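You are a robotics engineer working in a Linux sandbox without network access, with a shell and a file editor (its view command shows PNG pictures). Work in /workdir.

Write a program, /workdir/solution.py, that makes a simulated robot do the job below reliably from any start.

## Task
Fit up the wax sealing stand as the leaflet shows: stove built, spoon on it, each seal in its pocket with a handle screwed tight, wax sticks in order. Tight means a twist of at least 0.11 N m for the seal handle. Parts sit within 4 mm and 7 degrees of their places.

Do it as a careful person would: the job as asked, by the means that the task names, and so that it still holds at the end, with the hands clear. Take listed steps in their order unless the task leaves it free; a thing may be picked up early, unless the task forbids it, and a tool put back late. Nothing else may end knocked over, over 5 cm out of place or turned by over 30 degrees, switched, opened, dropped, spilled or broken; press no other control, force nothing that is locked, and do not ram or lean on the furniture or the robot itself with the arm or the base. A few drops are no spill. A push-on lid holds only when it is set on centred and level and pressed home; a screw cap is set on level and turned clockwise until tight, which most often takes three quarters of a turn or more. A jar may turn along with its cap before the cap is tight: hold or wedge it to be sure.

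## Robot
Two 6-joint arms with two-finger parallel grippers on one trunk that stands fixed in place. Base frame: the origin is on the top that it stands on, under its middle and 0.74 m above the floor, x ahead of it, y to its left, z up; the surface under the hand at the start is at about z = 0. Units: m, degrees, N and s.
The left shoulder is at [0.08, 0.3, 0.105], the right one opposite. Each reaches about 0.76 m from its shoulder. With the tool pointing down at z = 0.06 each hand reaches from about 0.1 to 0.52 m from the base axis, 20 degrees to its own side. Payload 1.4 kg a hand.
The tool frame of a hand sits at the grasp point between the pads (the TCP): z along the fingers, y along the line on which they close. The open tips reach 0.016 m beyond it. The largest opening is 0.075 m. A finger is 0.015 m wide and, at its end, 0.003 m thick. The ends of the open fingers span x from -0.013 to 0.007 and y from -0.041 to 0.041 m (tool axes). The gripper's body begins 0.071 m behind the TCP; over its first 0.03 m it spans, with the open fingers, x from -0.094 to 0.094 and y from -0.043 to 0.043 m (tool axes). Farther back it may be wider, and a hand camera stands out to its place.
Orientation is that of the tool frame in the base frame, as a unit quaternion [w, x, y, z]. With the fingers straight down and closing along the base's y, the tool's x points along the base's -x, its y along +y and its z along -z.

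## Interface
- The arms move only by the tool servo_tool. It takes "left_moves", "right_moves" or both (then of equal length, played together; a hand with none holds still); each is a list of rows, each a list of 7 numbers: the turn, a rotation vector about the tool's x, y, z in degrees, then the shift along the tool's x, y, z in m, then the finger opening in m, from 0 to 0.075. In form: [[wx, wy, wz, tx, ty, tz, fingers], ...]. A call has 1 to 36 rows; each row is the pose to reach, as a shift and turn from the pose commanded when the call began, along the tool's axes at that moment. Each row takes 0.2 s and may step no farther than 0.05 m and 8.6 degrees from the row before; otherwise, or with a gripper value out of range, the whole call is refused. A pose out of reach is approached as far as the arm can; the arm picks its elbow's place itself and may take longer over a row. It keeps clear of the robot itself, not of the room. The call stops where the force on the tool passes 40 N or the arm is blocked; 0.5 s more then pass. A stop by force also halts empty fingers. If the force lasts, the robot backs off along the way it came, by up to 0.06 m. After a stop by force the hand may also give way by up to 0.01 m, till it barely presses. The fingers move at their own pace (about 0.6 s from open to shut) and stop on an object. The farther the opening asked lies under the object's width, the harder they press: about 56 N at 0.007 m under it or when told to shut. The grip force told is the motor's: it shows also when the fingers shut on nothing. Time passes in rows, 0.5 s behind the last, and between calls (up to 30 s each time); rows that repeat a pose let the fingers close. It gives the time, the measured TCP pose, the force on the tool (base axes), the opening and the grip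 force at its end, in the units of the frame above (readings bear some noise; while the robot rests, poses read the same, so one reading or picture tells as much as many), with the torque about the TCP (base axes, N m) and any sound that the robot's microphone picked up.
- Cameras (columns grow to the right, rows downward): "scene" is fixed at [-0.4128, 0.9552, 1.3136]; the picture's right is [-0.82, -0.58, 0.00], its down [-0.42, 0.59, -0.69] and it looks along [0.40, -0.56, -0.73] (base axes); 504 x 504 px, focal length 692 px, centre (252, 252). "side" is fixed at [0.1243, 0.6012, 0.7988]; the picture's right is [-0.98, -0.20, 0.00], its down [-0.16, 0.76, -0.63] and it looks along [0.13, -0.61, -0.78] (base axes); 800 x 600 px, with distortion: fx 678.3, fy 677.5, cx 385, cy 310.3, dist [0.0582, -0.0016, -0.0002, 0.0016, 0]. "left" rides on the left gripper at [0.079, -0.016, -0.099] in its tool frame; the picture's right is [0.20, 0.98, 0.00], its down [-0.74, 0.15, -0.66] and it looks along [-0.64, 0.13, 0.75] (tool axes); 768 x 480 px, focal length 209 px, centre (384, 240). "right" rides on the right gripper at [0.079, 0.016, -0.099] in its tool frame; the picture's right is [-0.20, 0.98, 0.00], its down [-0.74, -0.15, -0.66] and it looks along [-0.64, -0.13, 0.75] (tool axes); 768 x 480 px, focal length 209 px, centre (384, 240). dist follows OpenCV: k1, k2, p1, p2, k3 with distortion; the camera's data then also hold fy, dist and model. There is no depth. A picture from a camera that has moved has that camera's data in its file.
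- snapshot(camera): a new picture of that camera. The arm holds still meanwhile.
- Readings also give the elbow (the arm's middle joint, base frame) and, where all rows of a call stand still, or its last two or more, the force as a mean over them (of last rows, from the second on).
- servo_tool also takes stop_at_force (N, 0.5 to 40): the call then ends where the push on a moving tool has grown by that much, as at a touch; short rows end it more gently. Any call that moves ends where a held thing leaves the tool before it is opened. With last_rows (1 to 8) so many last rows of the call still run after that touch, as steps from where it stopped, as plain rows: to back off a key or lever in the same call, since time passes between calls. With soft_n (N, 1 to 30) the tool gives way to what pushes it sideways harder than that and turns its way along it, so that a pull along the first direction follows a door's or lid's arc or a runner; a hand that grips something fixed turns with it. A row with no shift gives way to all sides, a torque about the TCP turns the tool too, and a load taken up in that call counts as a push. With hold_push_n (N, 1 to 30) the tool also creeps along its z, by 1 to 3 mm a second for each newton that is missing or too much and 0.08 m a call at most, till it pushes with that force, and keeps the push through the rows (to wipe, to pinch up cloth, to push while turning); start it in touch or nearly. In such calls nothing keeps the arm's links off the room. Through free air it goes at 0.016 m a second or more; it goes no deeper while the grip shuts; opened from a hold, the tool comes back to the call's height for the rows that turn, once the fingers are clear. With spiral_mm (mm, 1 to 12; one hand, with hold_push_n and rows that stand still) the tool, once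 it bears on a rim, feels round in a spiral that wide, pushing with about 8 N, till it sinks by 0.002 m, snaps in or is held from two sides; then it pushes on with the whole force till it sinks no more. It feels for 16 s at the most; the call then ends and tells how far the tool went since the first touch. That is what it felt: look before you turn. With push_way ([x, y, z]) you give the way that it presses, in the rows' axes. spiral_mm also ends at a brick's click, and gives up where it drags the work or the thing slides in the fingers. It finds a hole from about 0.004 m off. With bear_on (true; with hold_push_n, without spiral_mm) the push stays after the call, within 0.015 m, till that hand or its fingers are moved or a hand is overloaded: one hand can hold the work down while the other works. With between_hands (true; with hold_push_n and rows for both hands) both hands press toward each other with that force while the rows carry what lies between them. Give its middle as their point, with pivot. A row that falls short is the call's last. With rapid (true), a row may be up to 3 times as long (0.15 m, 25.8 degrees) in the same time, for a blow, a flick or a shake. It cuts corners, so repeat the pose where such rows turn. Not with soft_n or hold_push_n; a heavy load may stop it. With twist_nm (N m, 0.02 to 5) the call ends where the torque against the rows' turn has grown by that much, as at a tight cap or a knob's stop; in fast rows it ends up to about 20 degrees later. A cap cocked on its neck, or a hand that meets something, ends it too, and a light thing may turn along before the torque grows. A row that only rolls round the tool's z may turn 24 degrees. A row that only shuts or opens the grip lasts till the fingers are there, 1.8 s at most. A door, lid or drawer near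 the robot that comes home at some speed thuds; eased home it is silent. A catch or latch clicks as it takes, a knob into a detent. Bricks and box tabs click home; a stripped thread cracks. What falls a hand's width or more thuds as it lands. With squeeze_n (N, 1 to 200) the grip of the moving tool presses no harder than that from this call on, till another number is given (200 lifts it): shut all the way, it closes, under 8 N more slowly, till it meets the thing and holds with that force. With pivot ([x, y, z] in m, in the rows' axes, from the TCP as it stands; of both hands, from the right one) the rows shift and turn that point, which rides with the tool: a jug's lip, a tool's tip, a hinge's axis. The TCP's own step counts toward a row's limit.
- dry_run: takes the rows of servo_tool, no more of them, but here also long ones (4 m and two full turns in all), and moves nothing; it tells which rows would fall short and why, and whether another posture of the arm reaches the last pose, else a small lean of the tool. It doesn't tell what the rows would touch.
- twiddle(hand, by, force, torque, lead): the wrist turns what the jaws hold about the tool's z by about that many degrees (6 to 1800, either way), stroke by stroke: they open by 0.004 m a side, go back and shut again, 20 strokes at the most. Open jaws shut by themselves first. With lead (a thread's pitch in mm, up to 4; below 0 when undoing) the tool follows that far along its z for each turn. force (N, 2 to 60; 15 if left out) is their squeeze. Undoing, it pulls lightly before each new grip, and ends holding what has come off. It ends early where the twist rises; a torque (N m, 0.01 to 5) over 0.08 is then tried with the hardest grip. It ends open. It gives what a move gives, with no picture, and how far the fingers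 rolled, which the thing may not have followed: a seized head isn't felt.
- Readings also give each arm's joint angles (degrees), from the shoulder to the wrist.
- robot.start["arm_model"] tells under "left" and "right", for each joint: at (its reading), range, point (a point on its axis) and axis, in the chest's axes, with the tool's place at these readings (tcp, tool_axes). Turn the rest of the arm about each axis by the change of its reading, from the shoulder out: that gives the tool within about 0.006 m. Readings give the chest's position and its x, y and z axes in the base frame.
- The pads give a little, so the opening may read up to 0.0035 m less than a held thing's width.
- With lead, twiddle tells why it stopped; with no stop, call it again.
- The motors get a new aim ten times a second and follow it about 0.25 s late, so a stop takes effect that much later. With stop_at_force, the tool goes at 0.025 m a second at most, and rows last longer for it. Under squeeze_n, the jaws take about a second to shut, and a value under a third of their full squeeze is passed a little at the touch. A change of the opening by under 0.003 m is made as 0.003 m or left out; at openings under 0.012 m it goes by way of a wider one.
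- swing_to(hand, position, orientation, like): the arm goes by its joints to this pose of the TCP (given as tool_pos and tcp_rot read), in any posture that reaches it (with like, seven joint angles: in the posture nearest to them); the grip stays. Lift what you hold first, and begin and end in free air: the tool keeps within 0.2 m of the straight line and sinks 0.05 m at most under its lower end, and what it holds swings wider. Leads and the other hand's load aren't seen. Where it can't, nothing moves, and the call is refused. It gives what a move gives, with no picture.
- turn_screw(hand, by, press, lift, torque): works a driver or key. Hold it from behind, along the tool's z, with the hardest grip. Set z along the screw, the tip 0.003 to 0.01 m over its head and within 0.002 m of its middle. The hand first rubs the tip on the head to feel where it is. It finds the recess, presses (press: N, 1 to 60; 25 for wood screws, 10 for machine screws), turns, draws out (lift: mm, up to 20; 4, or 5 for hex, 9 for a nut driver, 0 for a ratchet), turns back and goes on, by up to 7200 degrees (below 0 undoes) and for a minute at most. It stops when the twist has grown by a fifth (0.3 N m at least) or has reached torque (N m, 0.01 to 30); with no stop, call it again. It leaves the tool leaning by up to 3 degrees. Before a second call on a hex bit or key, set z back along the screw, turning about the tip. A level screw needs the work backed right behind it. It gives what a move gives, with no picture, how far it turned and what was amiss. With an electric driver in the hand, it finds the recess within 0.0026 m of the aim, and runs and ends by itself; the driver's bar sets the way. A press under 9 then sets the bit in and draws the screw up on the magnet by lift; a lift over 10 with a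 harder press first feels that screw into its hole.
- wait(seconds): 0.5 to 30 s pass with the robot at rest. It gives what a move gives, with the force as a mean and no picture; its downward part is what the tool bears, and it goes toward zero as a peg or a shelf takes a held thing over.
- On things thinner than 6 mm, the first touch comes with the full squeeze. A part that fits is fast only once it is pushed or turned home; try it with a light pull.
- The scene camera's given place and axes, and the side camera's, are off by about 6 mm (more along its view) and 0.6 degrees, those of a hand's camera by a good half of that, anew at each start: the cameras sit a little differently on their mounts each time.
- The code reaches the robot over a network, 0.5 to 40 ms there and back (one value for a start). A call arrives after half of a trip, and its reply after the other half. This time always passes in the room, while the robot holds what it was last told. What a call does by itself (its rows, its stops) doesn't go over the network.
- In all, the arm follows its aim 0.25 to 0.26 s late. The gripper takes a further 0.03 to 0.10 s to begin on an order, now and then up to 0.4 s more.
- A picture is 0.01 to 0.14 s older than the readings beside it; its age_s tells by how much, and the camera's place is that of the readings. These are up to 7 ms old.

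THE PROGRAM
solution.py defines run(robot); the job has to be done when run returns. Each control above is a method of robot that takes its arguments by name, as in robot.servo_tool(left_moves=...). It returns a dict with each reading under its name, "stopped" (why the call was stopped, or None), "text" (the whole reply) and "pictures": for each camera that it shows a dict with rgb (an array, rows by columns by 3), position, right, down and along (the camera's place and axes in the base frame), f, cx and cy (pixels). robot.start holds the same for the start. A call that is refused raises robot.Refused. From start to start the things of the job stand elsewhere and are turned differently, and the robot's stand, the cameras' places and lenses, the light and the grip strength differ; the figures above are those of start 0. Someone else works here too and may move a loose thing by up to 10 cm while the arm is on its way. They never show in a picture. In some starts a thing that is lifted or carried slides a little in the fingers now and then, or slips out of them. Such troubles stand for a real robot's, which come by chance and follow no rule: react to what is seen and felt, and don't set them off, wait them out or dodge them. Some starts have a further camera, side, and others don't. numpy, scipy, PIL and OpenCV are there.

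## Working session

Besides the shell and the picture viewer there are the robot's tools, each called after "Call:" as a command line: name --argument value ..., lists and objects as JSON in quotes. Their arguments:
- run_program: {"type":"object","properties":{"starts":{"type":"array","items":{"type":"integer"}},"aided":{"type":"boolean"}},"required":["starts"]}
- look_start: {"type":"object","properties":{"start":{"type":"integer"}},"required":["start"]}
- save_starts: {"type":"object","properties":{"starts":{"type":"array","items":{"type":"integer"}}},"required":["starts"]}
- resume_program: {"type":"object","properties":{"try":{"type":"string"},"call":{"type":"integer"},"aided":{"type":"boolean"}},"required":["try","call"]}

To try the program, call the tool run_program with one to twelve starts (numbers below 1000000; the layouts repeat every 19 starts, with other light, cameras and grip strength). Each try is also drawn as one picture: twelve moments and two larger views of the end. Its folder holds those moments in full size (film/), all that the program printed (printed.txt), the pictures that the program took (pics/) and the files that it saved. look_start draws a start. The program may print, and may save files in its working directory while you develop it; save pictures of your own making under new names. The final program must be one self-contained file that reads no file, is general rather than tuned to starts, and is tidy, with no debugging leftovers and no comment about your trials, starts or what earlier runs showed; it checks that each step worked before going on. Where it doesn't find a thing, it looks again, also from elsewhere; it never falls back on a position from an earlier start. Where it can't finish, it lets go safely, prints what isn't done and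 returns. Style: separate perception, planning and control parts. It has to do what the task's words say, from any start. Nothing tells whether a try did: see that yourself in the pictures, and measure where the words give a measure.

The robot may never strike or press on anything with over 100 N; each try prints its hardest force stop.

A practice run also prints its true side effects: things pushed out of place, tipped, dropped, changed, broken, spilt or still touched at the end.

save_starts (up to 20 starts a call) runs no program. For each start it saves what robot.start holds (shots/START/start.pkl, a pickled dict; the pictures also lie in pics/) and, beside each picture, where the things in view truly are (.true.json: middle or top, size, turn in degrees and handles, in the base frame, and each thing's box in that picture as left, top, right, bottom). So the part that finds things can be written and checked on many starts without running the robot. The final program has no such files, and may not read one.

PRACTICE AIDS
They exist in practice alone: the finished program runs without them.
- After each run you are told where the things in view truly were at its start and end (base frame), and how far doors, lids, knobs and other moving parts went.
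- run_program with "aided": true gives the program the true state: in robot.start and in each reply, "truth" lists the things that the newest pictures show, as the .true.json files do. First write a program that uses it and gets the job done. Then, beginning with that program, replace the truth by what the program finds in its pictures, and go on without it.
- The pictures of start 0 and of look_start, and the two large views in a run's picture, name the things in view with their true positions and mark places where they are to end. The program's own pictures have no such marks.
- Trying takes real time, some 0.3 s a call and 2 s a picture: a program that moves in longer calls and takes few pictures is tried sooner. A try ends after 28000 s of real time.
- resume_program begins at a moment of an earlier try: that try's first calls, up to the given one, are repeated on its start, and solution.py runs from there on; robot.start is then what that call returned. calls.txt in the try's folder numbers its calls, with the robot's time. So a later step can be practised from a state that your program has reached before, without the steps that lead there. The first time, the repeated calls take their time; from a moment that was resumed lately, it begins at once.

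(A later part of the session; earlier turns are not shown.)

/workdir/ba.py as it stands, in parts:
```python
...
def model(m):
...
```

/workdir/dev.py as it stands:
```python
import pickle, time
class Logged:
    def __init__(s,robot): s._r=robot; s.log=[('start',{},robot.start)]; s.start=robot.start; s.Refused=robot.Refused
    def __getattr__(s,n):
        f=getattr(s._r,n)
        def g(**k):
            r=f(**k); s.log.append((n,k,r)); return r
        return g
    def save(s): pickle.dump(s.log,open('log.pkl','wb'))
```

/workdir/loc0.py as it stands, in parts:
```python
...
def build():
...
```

```bash
cd /workdir
mkdir -p src; cat > build.sh <<'E'
#!/bin/sh
cd /workdir; cat src/[0-9]*.py > main.py
E
chmod +x build.sh
cat > src/00_head.py <<'E'
"""Fit up the wax sealing stand as its leaflet shows.

All poses are 4x4 matrices in the cell frame: the origin lies on the table under the middle of the stand, x points
away from the robot, z up. Every hand-camera picture is located in that frame from the stand's edges and the board's
grid, which also calibrates the arms.

Parts of this file: geometry, the things of the job, perception, planning, control, the job's steps.
"""
import itertools
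from dataclasses import dataclass, field

import cv2
import numpy as np
from scipy.spatial.transform import Rotation

# ======================================================================================================== geometry

X, Y, Z = np.eye(3)
rad, deg = np.radians, np.degrees


def unit(v):
    return v / (np.linalg.norm(v, axis=-1, keepdims=True) + 1e-12)


def wrap(angle, period=2 * np.pi):
    return (angle + period / 2) % period - period / 2


def rot(vector):
    """Rotation matrices of one or many rotation vectors."""
    vector = np.asarray(vector, float)
    return cv2.Rodrigues(vector)[0] if vector.ndim == 1 else Rotation.from_rotvec(vector).as_matrix()


def spin(axis, angle):
    return rot(np.multiply.outer(angle, axis))


def rotvec(matrix):
    return Rotation.from_matrix(matrix).as_rotvec()


def frame(position=(0, 0, 0), rotation=np.eye(3)):
    position, rotation = np.asarray(position, float), np.asarray(rotation, float)
    pose = np.zeros(np.broadcast_shapes(position.shape[:-1], rotation.shape[:-2]) + (4, 4))
    pose[..., :3, :3], pose[..., :3, 3], pose[..., 3, 3] = rotation, position, 1
    return pose


def inv(pose):
    return np.linalg.inv(pose)


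def carry(pose, points):
    """Points given in a frame, seen from outside it."""
    return np.asarray(points) @ pose[:3, :3].T + pose[:3, 3]


def shifted(pose, offset):
    return frame(pose[..., :3, 3] + offset, pose[..., :3, :3])


def turned(pose, vector, about):
    return frame(about, rot(vector)) @ frame(-np.asarray(about)) @ pose


def nudged(pose, step):
    """The pose shifted by step[:3] and turned about its own origin by step[3:], both in outer axes."""
    return frame(pose[:3, 3] + step[:3], rot(step[3:]) @ pose[:3, :3])


def gap(pose, origin):
    """The step that nudges origin to pose."""
    return np.r_[pose[:3, 3] - origin[:3, 3], rotvec(pose[:3, :3] @ origin[:3, :3].T)]


def tool_pose(position, yaw=0.0, pitch=0.0, lean=0.0):
    """Fingers down; pitch swings them outward along the yaw direction, lean swings them sideways."""
    return frame(position, spin(Z, yaw) @ spin(X, lean) @ spin(Y, -np.asarray(pitch)) @ np.diag([-1.0, 1, -1]))


def heading(vector):
    return np.arctan2(vector[..., 1], vector[..., 0])


def angle_between(a, b):
    return np.arccos(np.clip(np.sum(unit(a) * unit(b), axis=-1), -1, 1))


def ring(a, b=None, count=24, start=0.0):
    """Corners of a polygon on an ellipse, anticlockwise."""
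    t = start + np.arange(count) * 2 * np.pi / count
    return np.c_[a * np.cos(t), (b or a) * np.sin(t)]


def rectangle(a, b=None):
    return np.array([[1, 1], [-1, 1], [-1, -1], [1, -1]]) * [a, b or a]


def at_height(corners, z):
    return np.c_[corners, np.full(len(corners), z)]


def along_edges(corners, step, closed=True, margin=0.0):
    """Points on a polyline's edges, about a step apart, and the directions there."""
    corners = np.asarray(corners, float)
    points, directions = [], []
    for a, b in zip(corners, np.roll(corners, -1, 0) if closed else corners[1:]):
        direction = unit(b - a)
        a, b = a + margin * direction, b - margin * direction
        count = max(1, round(np.linalg.norm(b - a) / step))
        points.append(a + np.outer((np.arange(count) + 0.5) / count, b - a))
        directions.append(np.tile(direction, (count, 1)))
    return np.vstack(points), np.vstack(directions)


E
cat > src/10_things.py <<'E'
# =========================================================================================== the things of the job

BOARD_TOP, STAND_TOP = 0.009, 0.039
BOARD = rectangle(0.165, 0.38) + [-0.06, 0]
STAND = rectangle(0.068, 0.14)
GRID = 0.02
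STOVE = np.array([0.025, 0.04])
LEG_HOLES = STOVE + ring(0.0265, count=3, start=rad(-90))
STICK_HOLES = {'red': np.array([-0.044, 0.112]), 'green': np.array([-0.044, 0.072]), 'blue': np.array([-0.044, 0.032])}
POCKETS = {'square': np.array([0.036, -0.04]), 'hexagon': np.array([0.036, -0.106]), 'oval': np.array([-0.032, -0.073])}
OPENINGS = ([ring(0.0195) + STOVE, rectangle(0.0113) + POCKETS['square'],
             ring(0.015, count=6, start=rad(30)) + POCKETS['hexagon'], ring(0.0103, 0.0167, 18) + POCKETS['oval']]
            + [ring(0.0042, count=8) + hole for hole in LEG_HOLES]
            + [rectangle(0.0058) + hole for hole in STICK_HOLES.values()])

FULL_OPENING = 0.075
# A fingertip's outline as the hand camera sees it, and the finger's hull: tool x, distance outward of the pad, tool z.
FINGER_OUTLINE = 1e-3 * np.array([[-22.6, -0.4, -6.9], [-3.5, -0.9, 13.9], [6.5, -0.5, 14.9], [7.5, 1.7, 14.2],
                                  [7.6, 6.4, -12.5], [7.7, 16.3, -36.5]])
FINGER_HULLS = [1e-3 * np.array([[-3.5, 0, 14.5], [7.5, 0, 14.8], [7.5, 1.8, 14.4], [7.6, 6.4, -12.5], [7.6, 0, -12.5],
                                 [-27, 0, -12.5]]),
                1e-3 * np.array([[7.6, 6.4, -12.5], [7.6, 0, -12.5], [-27, 0, -12.5], [8, 0, -66], [8, 30, -66],
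                                 [-70, 0, -66], [-70, 30, -66]])]


def on_finger(points, side, opening):
    return np.c_[points[:, 0], side * (points[:, 1] + opening / 2), points[:, 2]]


E
cat > src/20_picture.py <<'E'
# ====================================================================================================== perception

class Picture:
    """A hand camera's picture, with the camera's pose in the cell and in the tool."""

    def __init__(self, data, mount, opening):
        self.rgb = cv2.GaussianBlur(data['rgb'].astype(np.float32), (0, 0), 0.6)
        self.focal, self.centre = data['f'], np.array([data['cx'], data['cy']]) - 0.5
        self.size = np.array(self.rgb.shape[1::-1])
        self.mount, self.opening, self.pose = mount, opening, None
        self.blueness = (self.rgb[..., 2] - self.rgb[..., 0]) / (self.rgb.mean(2) + 10)
        self.brightness = np.log(self.rgb[..., 0] + self.rgb[..., 1] + 16)
        self.hand = np.zeros(self.rgb.shape[:2], np.uint8)
        for side, hull in itertools.product((-1, 1), FINGER_HULLS):
            self.fill(self.hand, self.project(on_finger(hull, side, opening), mount))
        body = np.array(list(itertools.product((-0.08, 0.0), (-0.06, 0.06), (-0.064, -0.1))))
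        self.fill(self.hand, self.project(body, mount))
        self.free = cv2.erode(1 - self.hand, np.ones((9, 9)))

    @staticmethod
    def fill(mask, pixels):
        corners = np.clip(pixels * 16, -1e6, 1e6).round().astype(np.int32)
        cv2.fillConvexPoly(mask, cv2.convexHull(corners), 1, shift=4)

    def project(self, points, pose=None):
        pose = self.pose if pose is None else pose
        local = (points - pose[:3, 3]) @ pose[:3, :3]
        return self.focal * local[..., :2] / np.maximum(local[..., 2:], 1e-3) + self.centre

    def on_level(self, pixels, z):
        """Where the rays through pixels meet a level plane."""
        rays = np.c_[(np.atleast_2d(pixels) - self.centre) / self.focal, np.ones(len(np.atleast_2d(pixels)))]
        rays = rays @ self.pose[:3, :3].T
        return self.pose[:3, 3] + rays * (z - self.pose[2, 3]) / np.minimum(rays[:, 2:], -1e-3)

    def within(self, mask, pixels):
        index = pixels.round().astype(int)
        inside = ((index > 4) & (index < self.size - 5)).all(1)
        inside[inside] = mask[index[inside, 1], index[inside, 0]] > 0
        return inside

    def edge_frames(self, points, directions, pose):
        """Pixels of edge points, the edges' directions in the picture, and pixels per metre along them."""
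        pixels = self.project(points, pose)
        tangents = (self.project(points + 1e-4 * directions, pose) - pixels) / 1e-4
        return pixels, unit(tangents), np.linalg.norm(tangents, axis=1)

    def misfit(self, pose, points, seen, normals):
        """Pixel distances of points from their seen edges, and how a nudge of the camera changes them."""
        offsets = points - pose[:3, 3]
        local = offsets @ pose[:3, :3]
        plane = local[:, :2] / local[:, 2:]
        slope = np.c_[normals, -np.sum(normals * plane, 1)] * (self.focal / local[:, 2:]) @ pose[:3, :3].T
        return np.sum((self.focal * plane + self.centre - seen) * normals, 1), -np.c_[slope, np.cross(offsets, slope)]


def normals_of(tangents):
    return np.c_[tangents[:, 1], -tangents[:, 0]]


def profiles(image, pixels, tangents, across, along=(-0.8, 0.0, 0.8)):
    """The image's values across edges, averaged along them: edge x place x channel."""
    along = np.broadcast_to(along, (len(pixels), np.shape(along)[-1]))
    places = (pixels[:, None, None] + tangents[:, None, None] * along[:, :, None, None]
              + normals_of(tangents)[:, None, None] * across[:, None]).astype(np.float32)
    values = cv2.remap(image, places.reshape(len(pixels), -1, 2), None, cv2.INTER_LINEAR, None, cv2.BORDER_REPLICATE)
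    return values.reshape(places.shape[:3] + (-1,)).mean(1)


def peaks(places, strengths):
    """Place and height of each row's peak; the height is 0 where the row only rises toward an end."""
    k = np.clip(strengths.argmax(1), 1, strengths.shape[1] - 2)
    before, top, after = (strengths[np.arange(len(k)), k + i] for i in (-1, 0, 1))
    fraction = np.clip(0.5 * (before - after) / np.minimum(before - 2 * top + after, -1e-9), -1, 1)
    return places[k] + fraction * (places[1] - places[0]), np.where(top >= np.maximum(before, after), top, 0)


def find_steps(image, pixels, tangents, reach, relative=True):
    """The strongest colour step across each predicted edge: its pixel and its strength."""
    across = np.arange(-reach - 1, reach + 1.01, 0.5)
    values = profiles(image, pixels, tangents, across)
    steps = np.linalg.norm(values[:, 2:] - values[:, :-2], axis=2)
    offsets, strengths = peaks(across[1:-1], steps / (values.mean((1, 2))[:, None] + 15) if relative else steps)
    return pixels + normals_of(tangents) * offsets[:, None], strengths


def find_lines(image, pixels, tangents, reach, lengths):
    """The brightest thin line across each predicted one: its pixel and its strength."""
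    across = np.arange(-reach - 2.5, reach + 2.51, 0.5)
    values = profiles(image, pixels, tangents, across, np.outer(lengths, np.linspace(-0.5, 0.5, 11)))[..., 0]
    left, right = values[:, 4:-4] - values[:, :-8], values[:, 4:-4] - values[:, 8:]
    offsets, strengths = peaks(across[4:-4], 0.5 * np.minimum(left, right) + 0.25 * (left + right))
    return pixels + normals_of(tangents) * offsets[:, None], strengths


def robust_weights(errors, reach):
    scale = max(reach, 0.4)
    return 1 / (1 + (errors / scale) ** 2) ** (2 if scale < 1 else 1) / max(scale, 0.6) ** 2


def fit_mount(pictures, mount):
    """Where the camera truly sits in the tool, from the outlines of the open fingers."""
    outlines = [along_edges(on_finger(FINGER_OUTLINE, side, pictures[0].opening)[::side], 0.003, False, 0.0005)
                for side in (-1, 1)]
    points, directions = (np.vstack(column) for column in zip(*outlines))
    mean = np.mean([picture.rgb for picture in pictures], 0)
    picture = pictures[0]

    def contrast(pose):
        pixels, tangents, _ = picture.edge_frames(points, directions, pose)
        values = profiles(mean, pixels, tangents, np.array([-2.5, 2.5]), [0.0])
        return np.minimum(np.linalg.norm(values[:, 0] - values[:, 1], axis=1), 30).sum()

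    spread = np.linspace(-0.008, 0.008, 9)
    mount = max((shifted(mount, step) for step in itertools.product(spread, spread, 1.2 * spread)), key=contrast)
    for reach in (4, 3, 2, 2):
        pixels, tangents, _ = picture.edge_frames(points, directions, mount)
        seen, strengths = find_steps(mean, pixels, tangents, reach)
        for _ in range(3):
            errors, slopes = picture.misfit(mount, points, seen, normals_of(tangents))
            weighted = slopes[:, :3].T * (robust_weights(errors, reach / 4) * (strengths > 0.04))
            mount = shifted(mount, -np.linalg.solve(weighted @ slopes[:, :3] + 1e4 * np.eye(3), weighted @ errors))
    return mount


class Landmarks:
    """The edges of the stand and the board and the board's grid lines, by which pictures are located."""

    OPENING, RIM, BORDER, LINE = range(4)

    def __init__(self):
        groups = [(along_edges(at_height(corners, STAND_TOP), 0.004), self.OPENING) for corners in OPENINGS]
        groups.append((along_edges(at_height(STAND, STAND_TOP), 0.008, margin=0.01), self.RIM))
        groups.append((along_edges(at_height(BOARD, BOARD_TOP), 0.012), self.BORDER))
        xs, ys = np.arange(-0.21, 0.1, GRID), np.arange(-0.36, 0.37, GRID)
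        lines = [[(x, ys[0]), (x, ys[-1])] for x in xs] + [[(xs[0], y), (xs[-1], y)] for y in ys]
        groups += [(along_edges(at_height(line, BOARD_TOP), GRID, False), self.LINE) for line in lines]
        self.points, self.directions = (np.vstack([group[0][i] for group in groups]) for i in (0, 1))
        self.kinds = np.concatenate([np.full(len(group[0][0]), group[1]) for group in groups])

    def match(self, picture, pose, reach, mat):
        """Landmarks in view, the pixels where they are seen, their normals, and whether they were found."""
        points, kinds = self.points, self.kinds
        pixels, tangents, scale = picture.edge_frames(points, self.directions, pose)
        rays = points - pose[:3, 3]
        distance = np.linalg.norm(rays, axis=1)
        crossing = pose[:2, 3] + rays[:, :2] * (STAND_TOP - pose[2, 3]) / np.minimum(rays[:, 2:], -1e-3)
        behind = (np.abs(crossing) < STAND[0]).all(1) | (np.abs(points[:, :2]) < STAND[0]).all(1)
        sideways = np.cross(self.directions, Z)
        spacing = np.abs(np.sum((picture.project(points + GRID * sideways, pose) - pixels) * normals_of(tangents), 1))
        usable = (picture.within(picture.free, pixels) & (rays @ pose[:3, 2] > 0.02) & (distance < 0.4)
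                  & (-rays[:, 2] > 0.2 * distance) & ~(behind & (kinds >= self.BORDER))
                  & ((kinds != self.RIM) | (np.sum(rays * sideways, 1) > 0))
                  & ((kinds != self.LINE) | (picture.within(mat, pixels) & (spacing > max(8, 2 * reach)))))
        seen, found = pixels.copy(), np.zeros(len(points), bool)
        chosen = usable & (kinds <= self.RIM)
        if chosen.any():
            seen[chosen], strengths = find_steps(picture.rgb, pixels[chosen], tangents[chosen], reach)
            found[chosen] = strengths > 0.08
        chosen = usable & (kinds == self.BORDER)
        if chosen.any():
            seen[chosen], strengths = find_steps(picture.blueness, pixels[chosen], tangents[chosen], reach, False)
            found[chosen] = strengths > 0.04
        chosen = usable & (kinds == self.LINE)
        if chosen.any():
            seen[chosen], strengths = find_lines(picture.brightness, pixels[chosen], tangents[chosen], reach,
                                                 0.75 * GRID * scale[chosen])
            found[chosen] = (strengths > 0.006) & (strengths < 0.2)
        return points[usable], seen[usable], normals_of(tangents[usable]), found[usable], kinds[usable]

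    def locate(self, picture, guess, covariance, attempts=1):
        """The camera's pose, the information on it, and how many landmarks of each kind agree with it."""
        mat = cv2.erode((picture.blueness > 0.12).astype(np.uint8), np.ones((7, 7)))
        stiffness, draws = np.linalg.inv(covariance), np.random.default_rng(0)
        wide = np.sqrt(np.trace(covariance[3:, 3:])) > rad(1)
        results = []
        for attempt in range(attempts):
            pose = nudged(guess, draws.multivariate_normal(np.zeros(6), covariance)) if attempt else guess
            for reach in (8, 6, 4, 3, 3) if wide else (5, 3, 2):
                points, seen, normals, found, kinds = self.match(picture, pose, reach, mat)
                for scale in (reach / 2, reach / 4, reach / 6):
                    errors, slopes = picture.misfit(pose, points, seen, normals)
                    weighted = slopes.T * (robust_weights(errors, scale) * found)
                    information = weighted @ slopes
                    pull = weighted @ errors + stiffness @ gap(pose, guess)
                    pose = nudged(pose, -np.linalg.solve(information + stiffness, pull))
            counts = np.bincount(kinds[found & (np.abs(errors) < 0.7)], minlength=4)
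            step = gap(pose, guess)
            results.append((counts @ [2, 2, 2, 1] - 2 * step @ stiffness @ step, pose, information, counts))
        return max(results, key=lambda result: result[0])[1:]


E
cat > src/40_kin.py <<'E'
# ======================================================================================================== planning

class Kinematics:
    """One arm's joints as the robot reads them. Joint vectors hold the six moving joints, in radians."""

    MOVING = [0, 1, 3, 4, 5, 6]
    UPRIGHT = rad([0, 0, 90, 90, 90, 0])

    def __init__(self, model, chest):
        self.limits = rad(model['range'])[self.MOVING].T
        self.rest = rad(model['at'])[self.MOVING]
        self.points = np.array(model['point'])[self.MOVING] + chest
        self.axes = unit(np.array(model['axis'])[self.MOVING])
        self.tool = frame(np.add(model['tcp'], chest), Rotation.from_matrix(np.transpose(model['tool_axes'])).as_matrix())
        tool, points, axes = self.forward(self.UPRIGHT)
        self.base, self.shoulder = points[0, :2], np.array([points[1, 0] - points[0, 0], points[1, 2]])
        self.signs = np.round([axes[0, 2], axes[4, 0], axes[5, 2]])
        forearm = points[3] - points[2]
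        self.upper, self.fore = np.linalg.norm(points[2] - points[1]), np.linalg.norm(forearm)
        self.bend = np.arctan2(forearm[2], forearm[0])
        self.neck = points[3, 2] - points[4, 2]
        self.wrist = carry(inv(tool), [points[5, 0], points[5, 1], points[4, 2]])

    def forward(self, joints):
        """The tool's pose, and a point on and the direction of each joint's axis."""
        moved, points, axes = np.eye(4), [], []
        for point, axis, angle in zip(self.points, self.axes, joints - self.rest):
            points.append(carry(moved, point))
            axes.append(moved[:3, :3] @ axis)
            moved = moved @ turned(np.eye(4), axis * angle, point)
        return moved @ self.tool, np.array(points), np.array(axes)

    def inverse(self, poses):
        """Joint vectors for tool poses (NaN beyond reach), and the frames of the wrist's middle link."""
        wrist = poses[..., :3, :3] @ self.wrist + poses[..., :3, 3]
        azimuth = heading(wrist[..., :2] - self.base)
        local = spin(Z, -azimuth) @ poses[..., :3, :3]
        pitch = np.arctan2(local[..., 0, 2], -local[..., 2, 2])
        lean = np.arcsin(np.clip(local[..., 1, 2], -1, 1))
        roll = heading((spin(X, -lean) @ spin(Y, pitch) @ local)[..., :, 0] * -1)
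        out = np.linalg.norm(wrist[..., :2] - self.base, axis=-1) - self.neck * np.sin(pitch) - self.shoulder[0]
        up = wrist[..., 2] + self.neck * np.cos(pitch) - self.shoulder[1]
        with np.errstate(invalid='ignore'):
            elbow = np.arccos((out ** 2 + up ** 2 - self.upper ** 2 - self.fore ** 2) / (2 * self.upper * self.fore))
        shoulder = np.arctan2(out, up) - np.arctan2(self.fore * np.sin(elbow), self.upper + self.fore * np.cos(elbow))
        joints = np.stack([self.signs[0] * azimuth, shoulder, elbow + self.bend,
                           np.pi - pitch - shoulder - elbow - self.bend,
                           np.pi / 2 + self.signs[1] * lean, self.signs[2] * roll], -1)
        return joints, frame(wrist, spin(Z, azimuth) @ spin(Y, -pitch))

    def room(self, joints):
        """How far the joint nearest to a limit is from it; negative out of reach."""
        return np.nan_to_num(np.minimum(joints - self.limits[0], self.limits[1] - joints).min(-1), nan=-1.0)


E
./build.sh; python3 - <<'E'
from main import *
import pickle,time
np.set_printoptions(linewidth=200,suppress=True,precision=4)
for i in (0,5):
  s=pickle.load(open(f'shots/{i}/start.pkl','rb'))
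  for h in ('left','right'):
    K=Kinematics(s['arm_model'][h],np.array(s['chest position']));print(K.base,K.shoulder,K.signs,K.upper,K.fore,deg(K.bend),K.neck,K.wrist)
    rng=np.random.default_rng(0);Q=K.rest+rng.uniform(-1,1,(200,6))*[1,.5,.5,1,1,1.5]-[0,0,0,1,0,0]
    T=np.array([K.forward(q)[0] for q in Q]);q2=K.inverse(T)[0];print(np.nanmedian(np.abs(deg(q2-Q)),0),np.nanpercentile(np.abs(deg(q2-Q)),90,axis=0))
    M=frame([.0789,.016*(1 if h=='right' else -1),-.0991],Rotation.from_matrix(np.array([[-.2026*(1 if h=='right' else -1),.9793,0],[-.7386,-.153*(1 if h=='right' else -1),-.6565],[-.643,-.1328*(1 if h=='right' else -1),.7544]]).T).as_matrix())
    p=Picture(s['pictures'][h],M,.0749);t=time.time();print(fit_mount([p],M)[:3,3]-M[:3,3],time.time()-t)
im=s['pictures'][h]['rgb'][...,::-1].copy();p=Picture(s['pictures'][h],fit_mount([p],M),.0749)
cv2.drawContours(im,cv2.findContours(p.hand,0,1)[0],-1,(0,255,0),1);cv2.imwrite('tmp/m.png',im)
E
```

```text
[0.06   0.2997] [0.02   0.1049] [-1.  1.  1.] 0.26401244288858805 0.2522880298389125 13.762340019364272 0.07395403458899152 [-0.044  -0.     -0.1663]
[0.006  0.0149 0.0305 0.0245 0.0062 0.0076] [0.0083 0.0256 0.0495 0.0333 0.0093 0.013 ]
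[-0.0034  0.0032  0.0036] 0.048113346099853516
[ 0.06   -0.3003] [0.02   0.1049] [ 1. -1. -1.] 0.2640024621097311 0.25230021799435687 13.77006891879715 0.0740044263659006 [-0.0441  0.     -0.1663]
[0.0059 0.007  0.0057 0.0026 0.0034 0.0044] [0.0068 0.0142 0.0146 0.0069 0.0057 0.0058]
[ 0.0044  0.0029 -0.0023] 0.04880404472351074
[0.0601 0.3   ] [0.02   0.1048] [-1.  1.  1.] 0.2639879921511583 0.2522299546049199 13.769380129594838 0.0739873578724562 [-0.044   0.     -0.1663]
[0.005  0.0017 0.0017 0.0025 0.0023 0.0061] [0.007  0.0032 0.0043 0.0074 0.0051 0.0111]
[ 0.0029 -0.0035  0.0024] 0.050167083740234375
[ 0.0601 -0.3   ] [0.02   0.1048] [ 1. -1. -1.] 0.26400789760914356 0.2522786752779552 13.762109209241638 0.07401818455146991 [-0.044   0.     -0.1662]
[0.0022 0.0017 0.0043 0.0038 0.0027 0.0021] [0.0034 0.0048 0.0088 0.0101 0.0041 0.0044]
[ 0.004   0.0019 -0.0053] 0.04803633689880371
```

View /workdir/tmp/m.png

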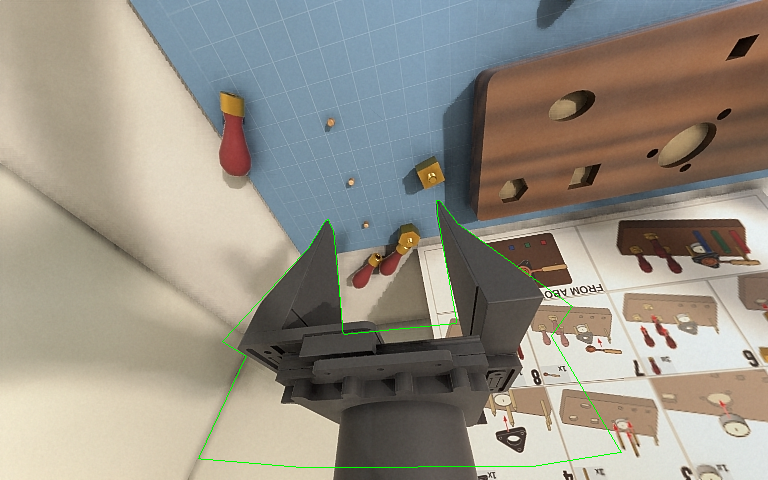

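```bash
cd /workdir; ls; wc -l src/*; cat build.sh
```

```text
__pycache__
ba.py
ba_run.py
build.sh
dev.py
errm.py
errm2.py
fing.py
fing2.py
kin.py
loc0.py
loc_run.py
main.py
pics
runs
shots
solution.py
src
start0
tmp
tools_cam.py
tools_mont.py
  117 src/00_head.py
   29 src/10_things.py
  192 src/20_picture.py
   55 src/40_kin.py
  393 total
#!/bin/sh
cd /workdir; cat src/[0-9]*.py > main.py
```

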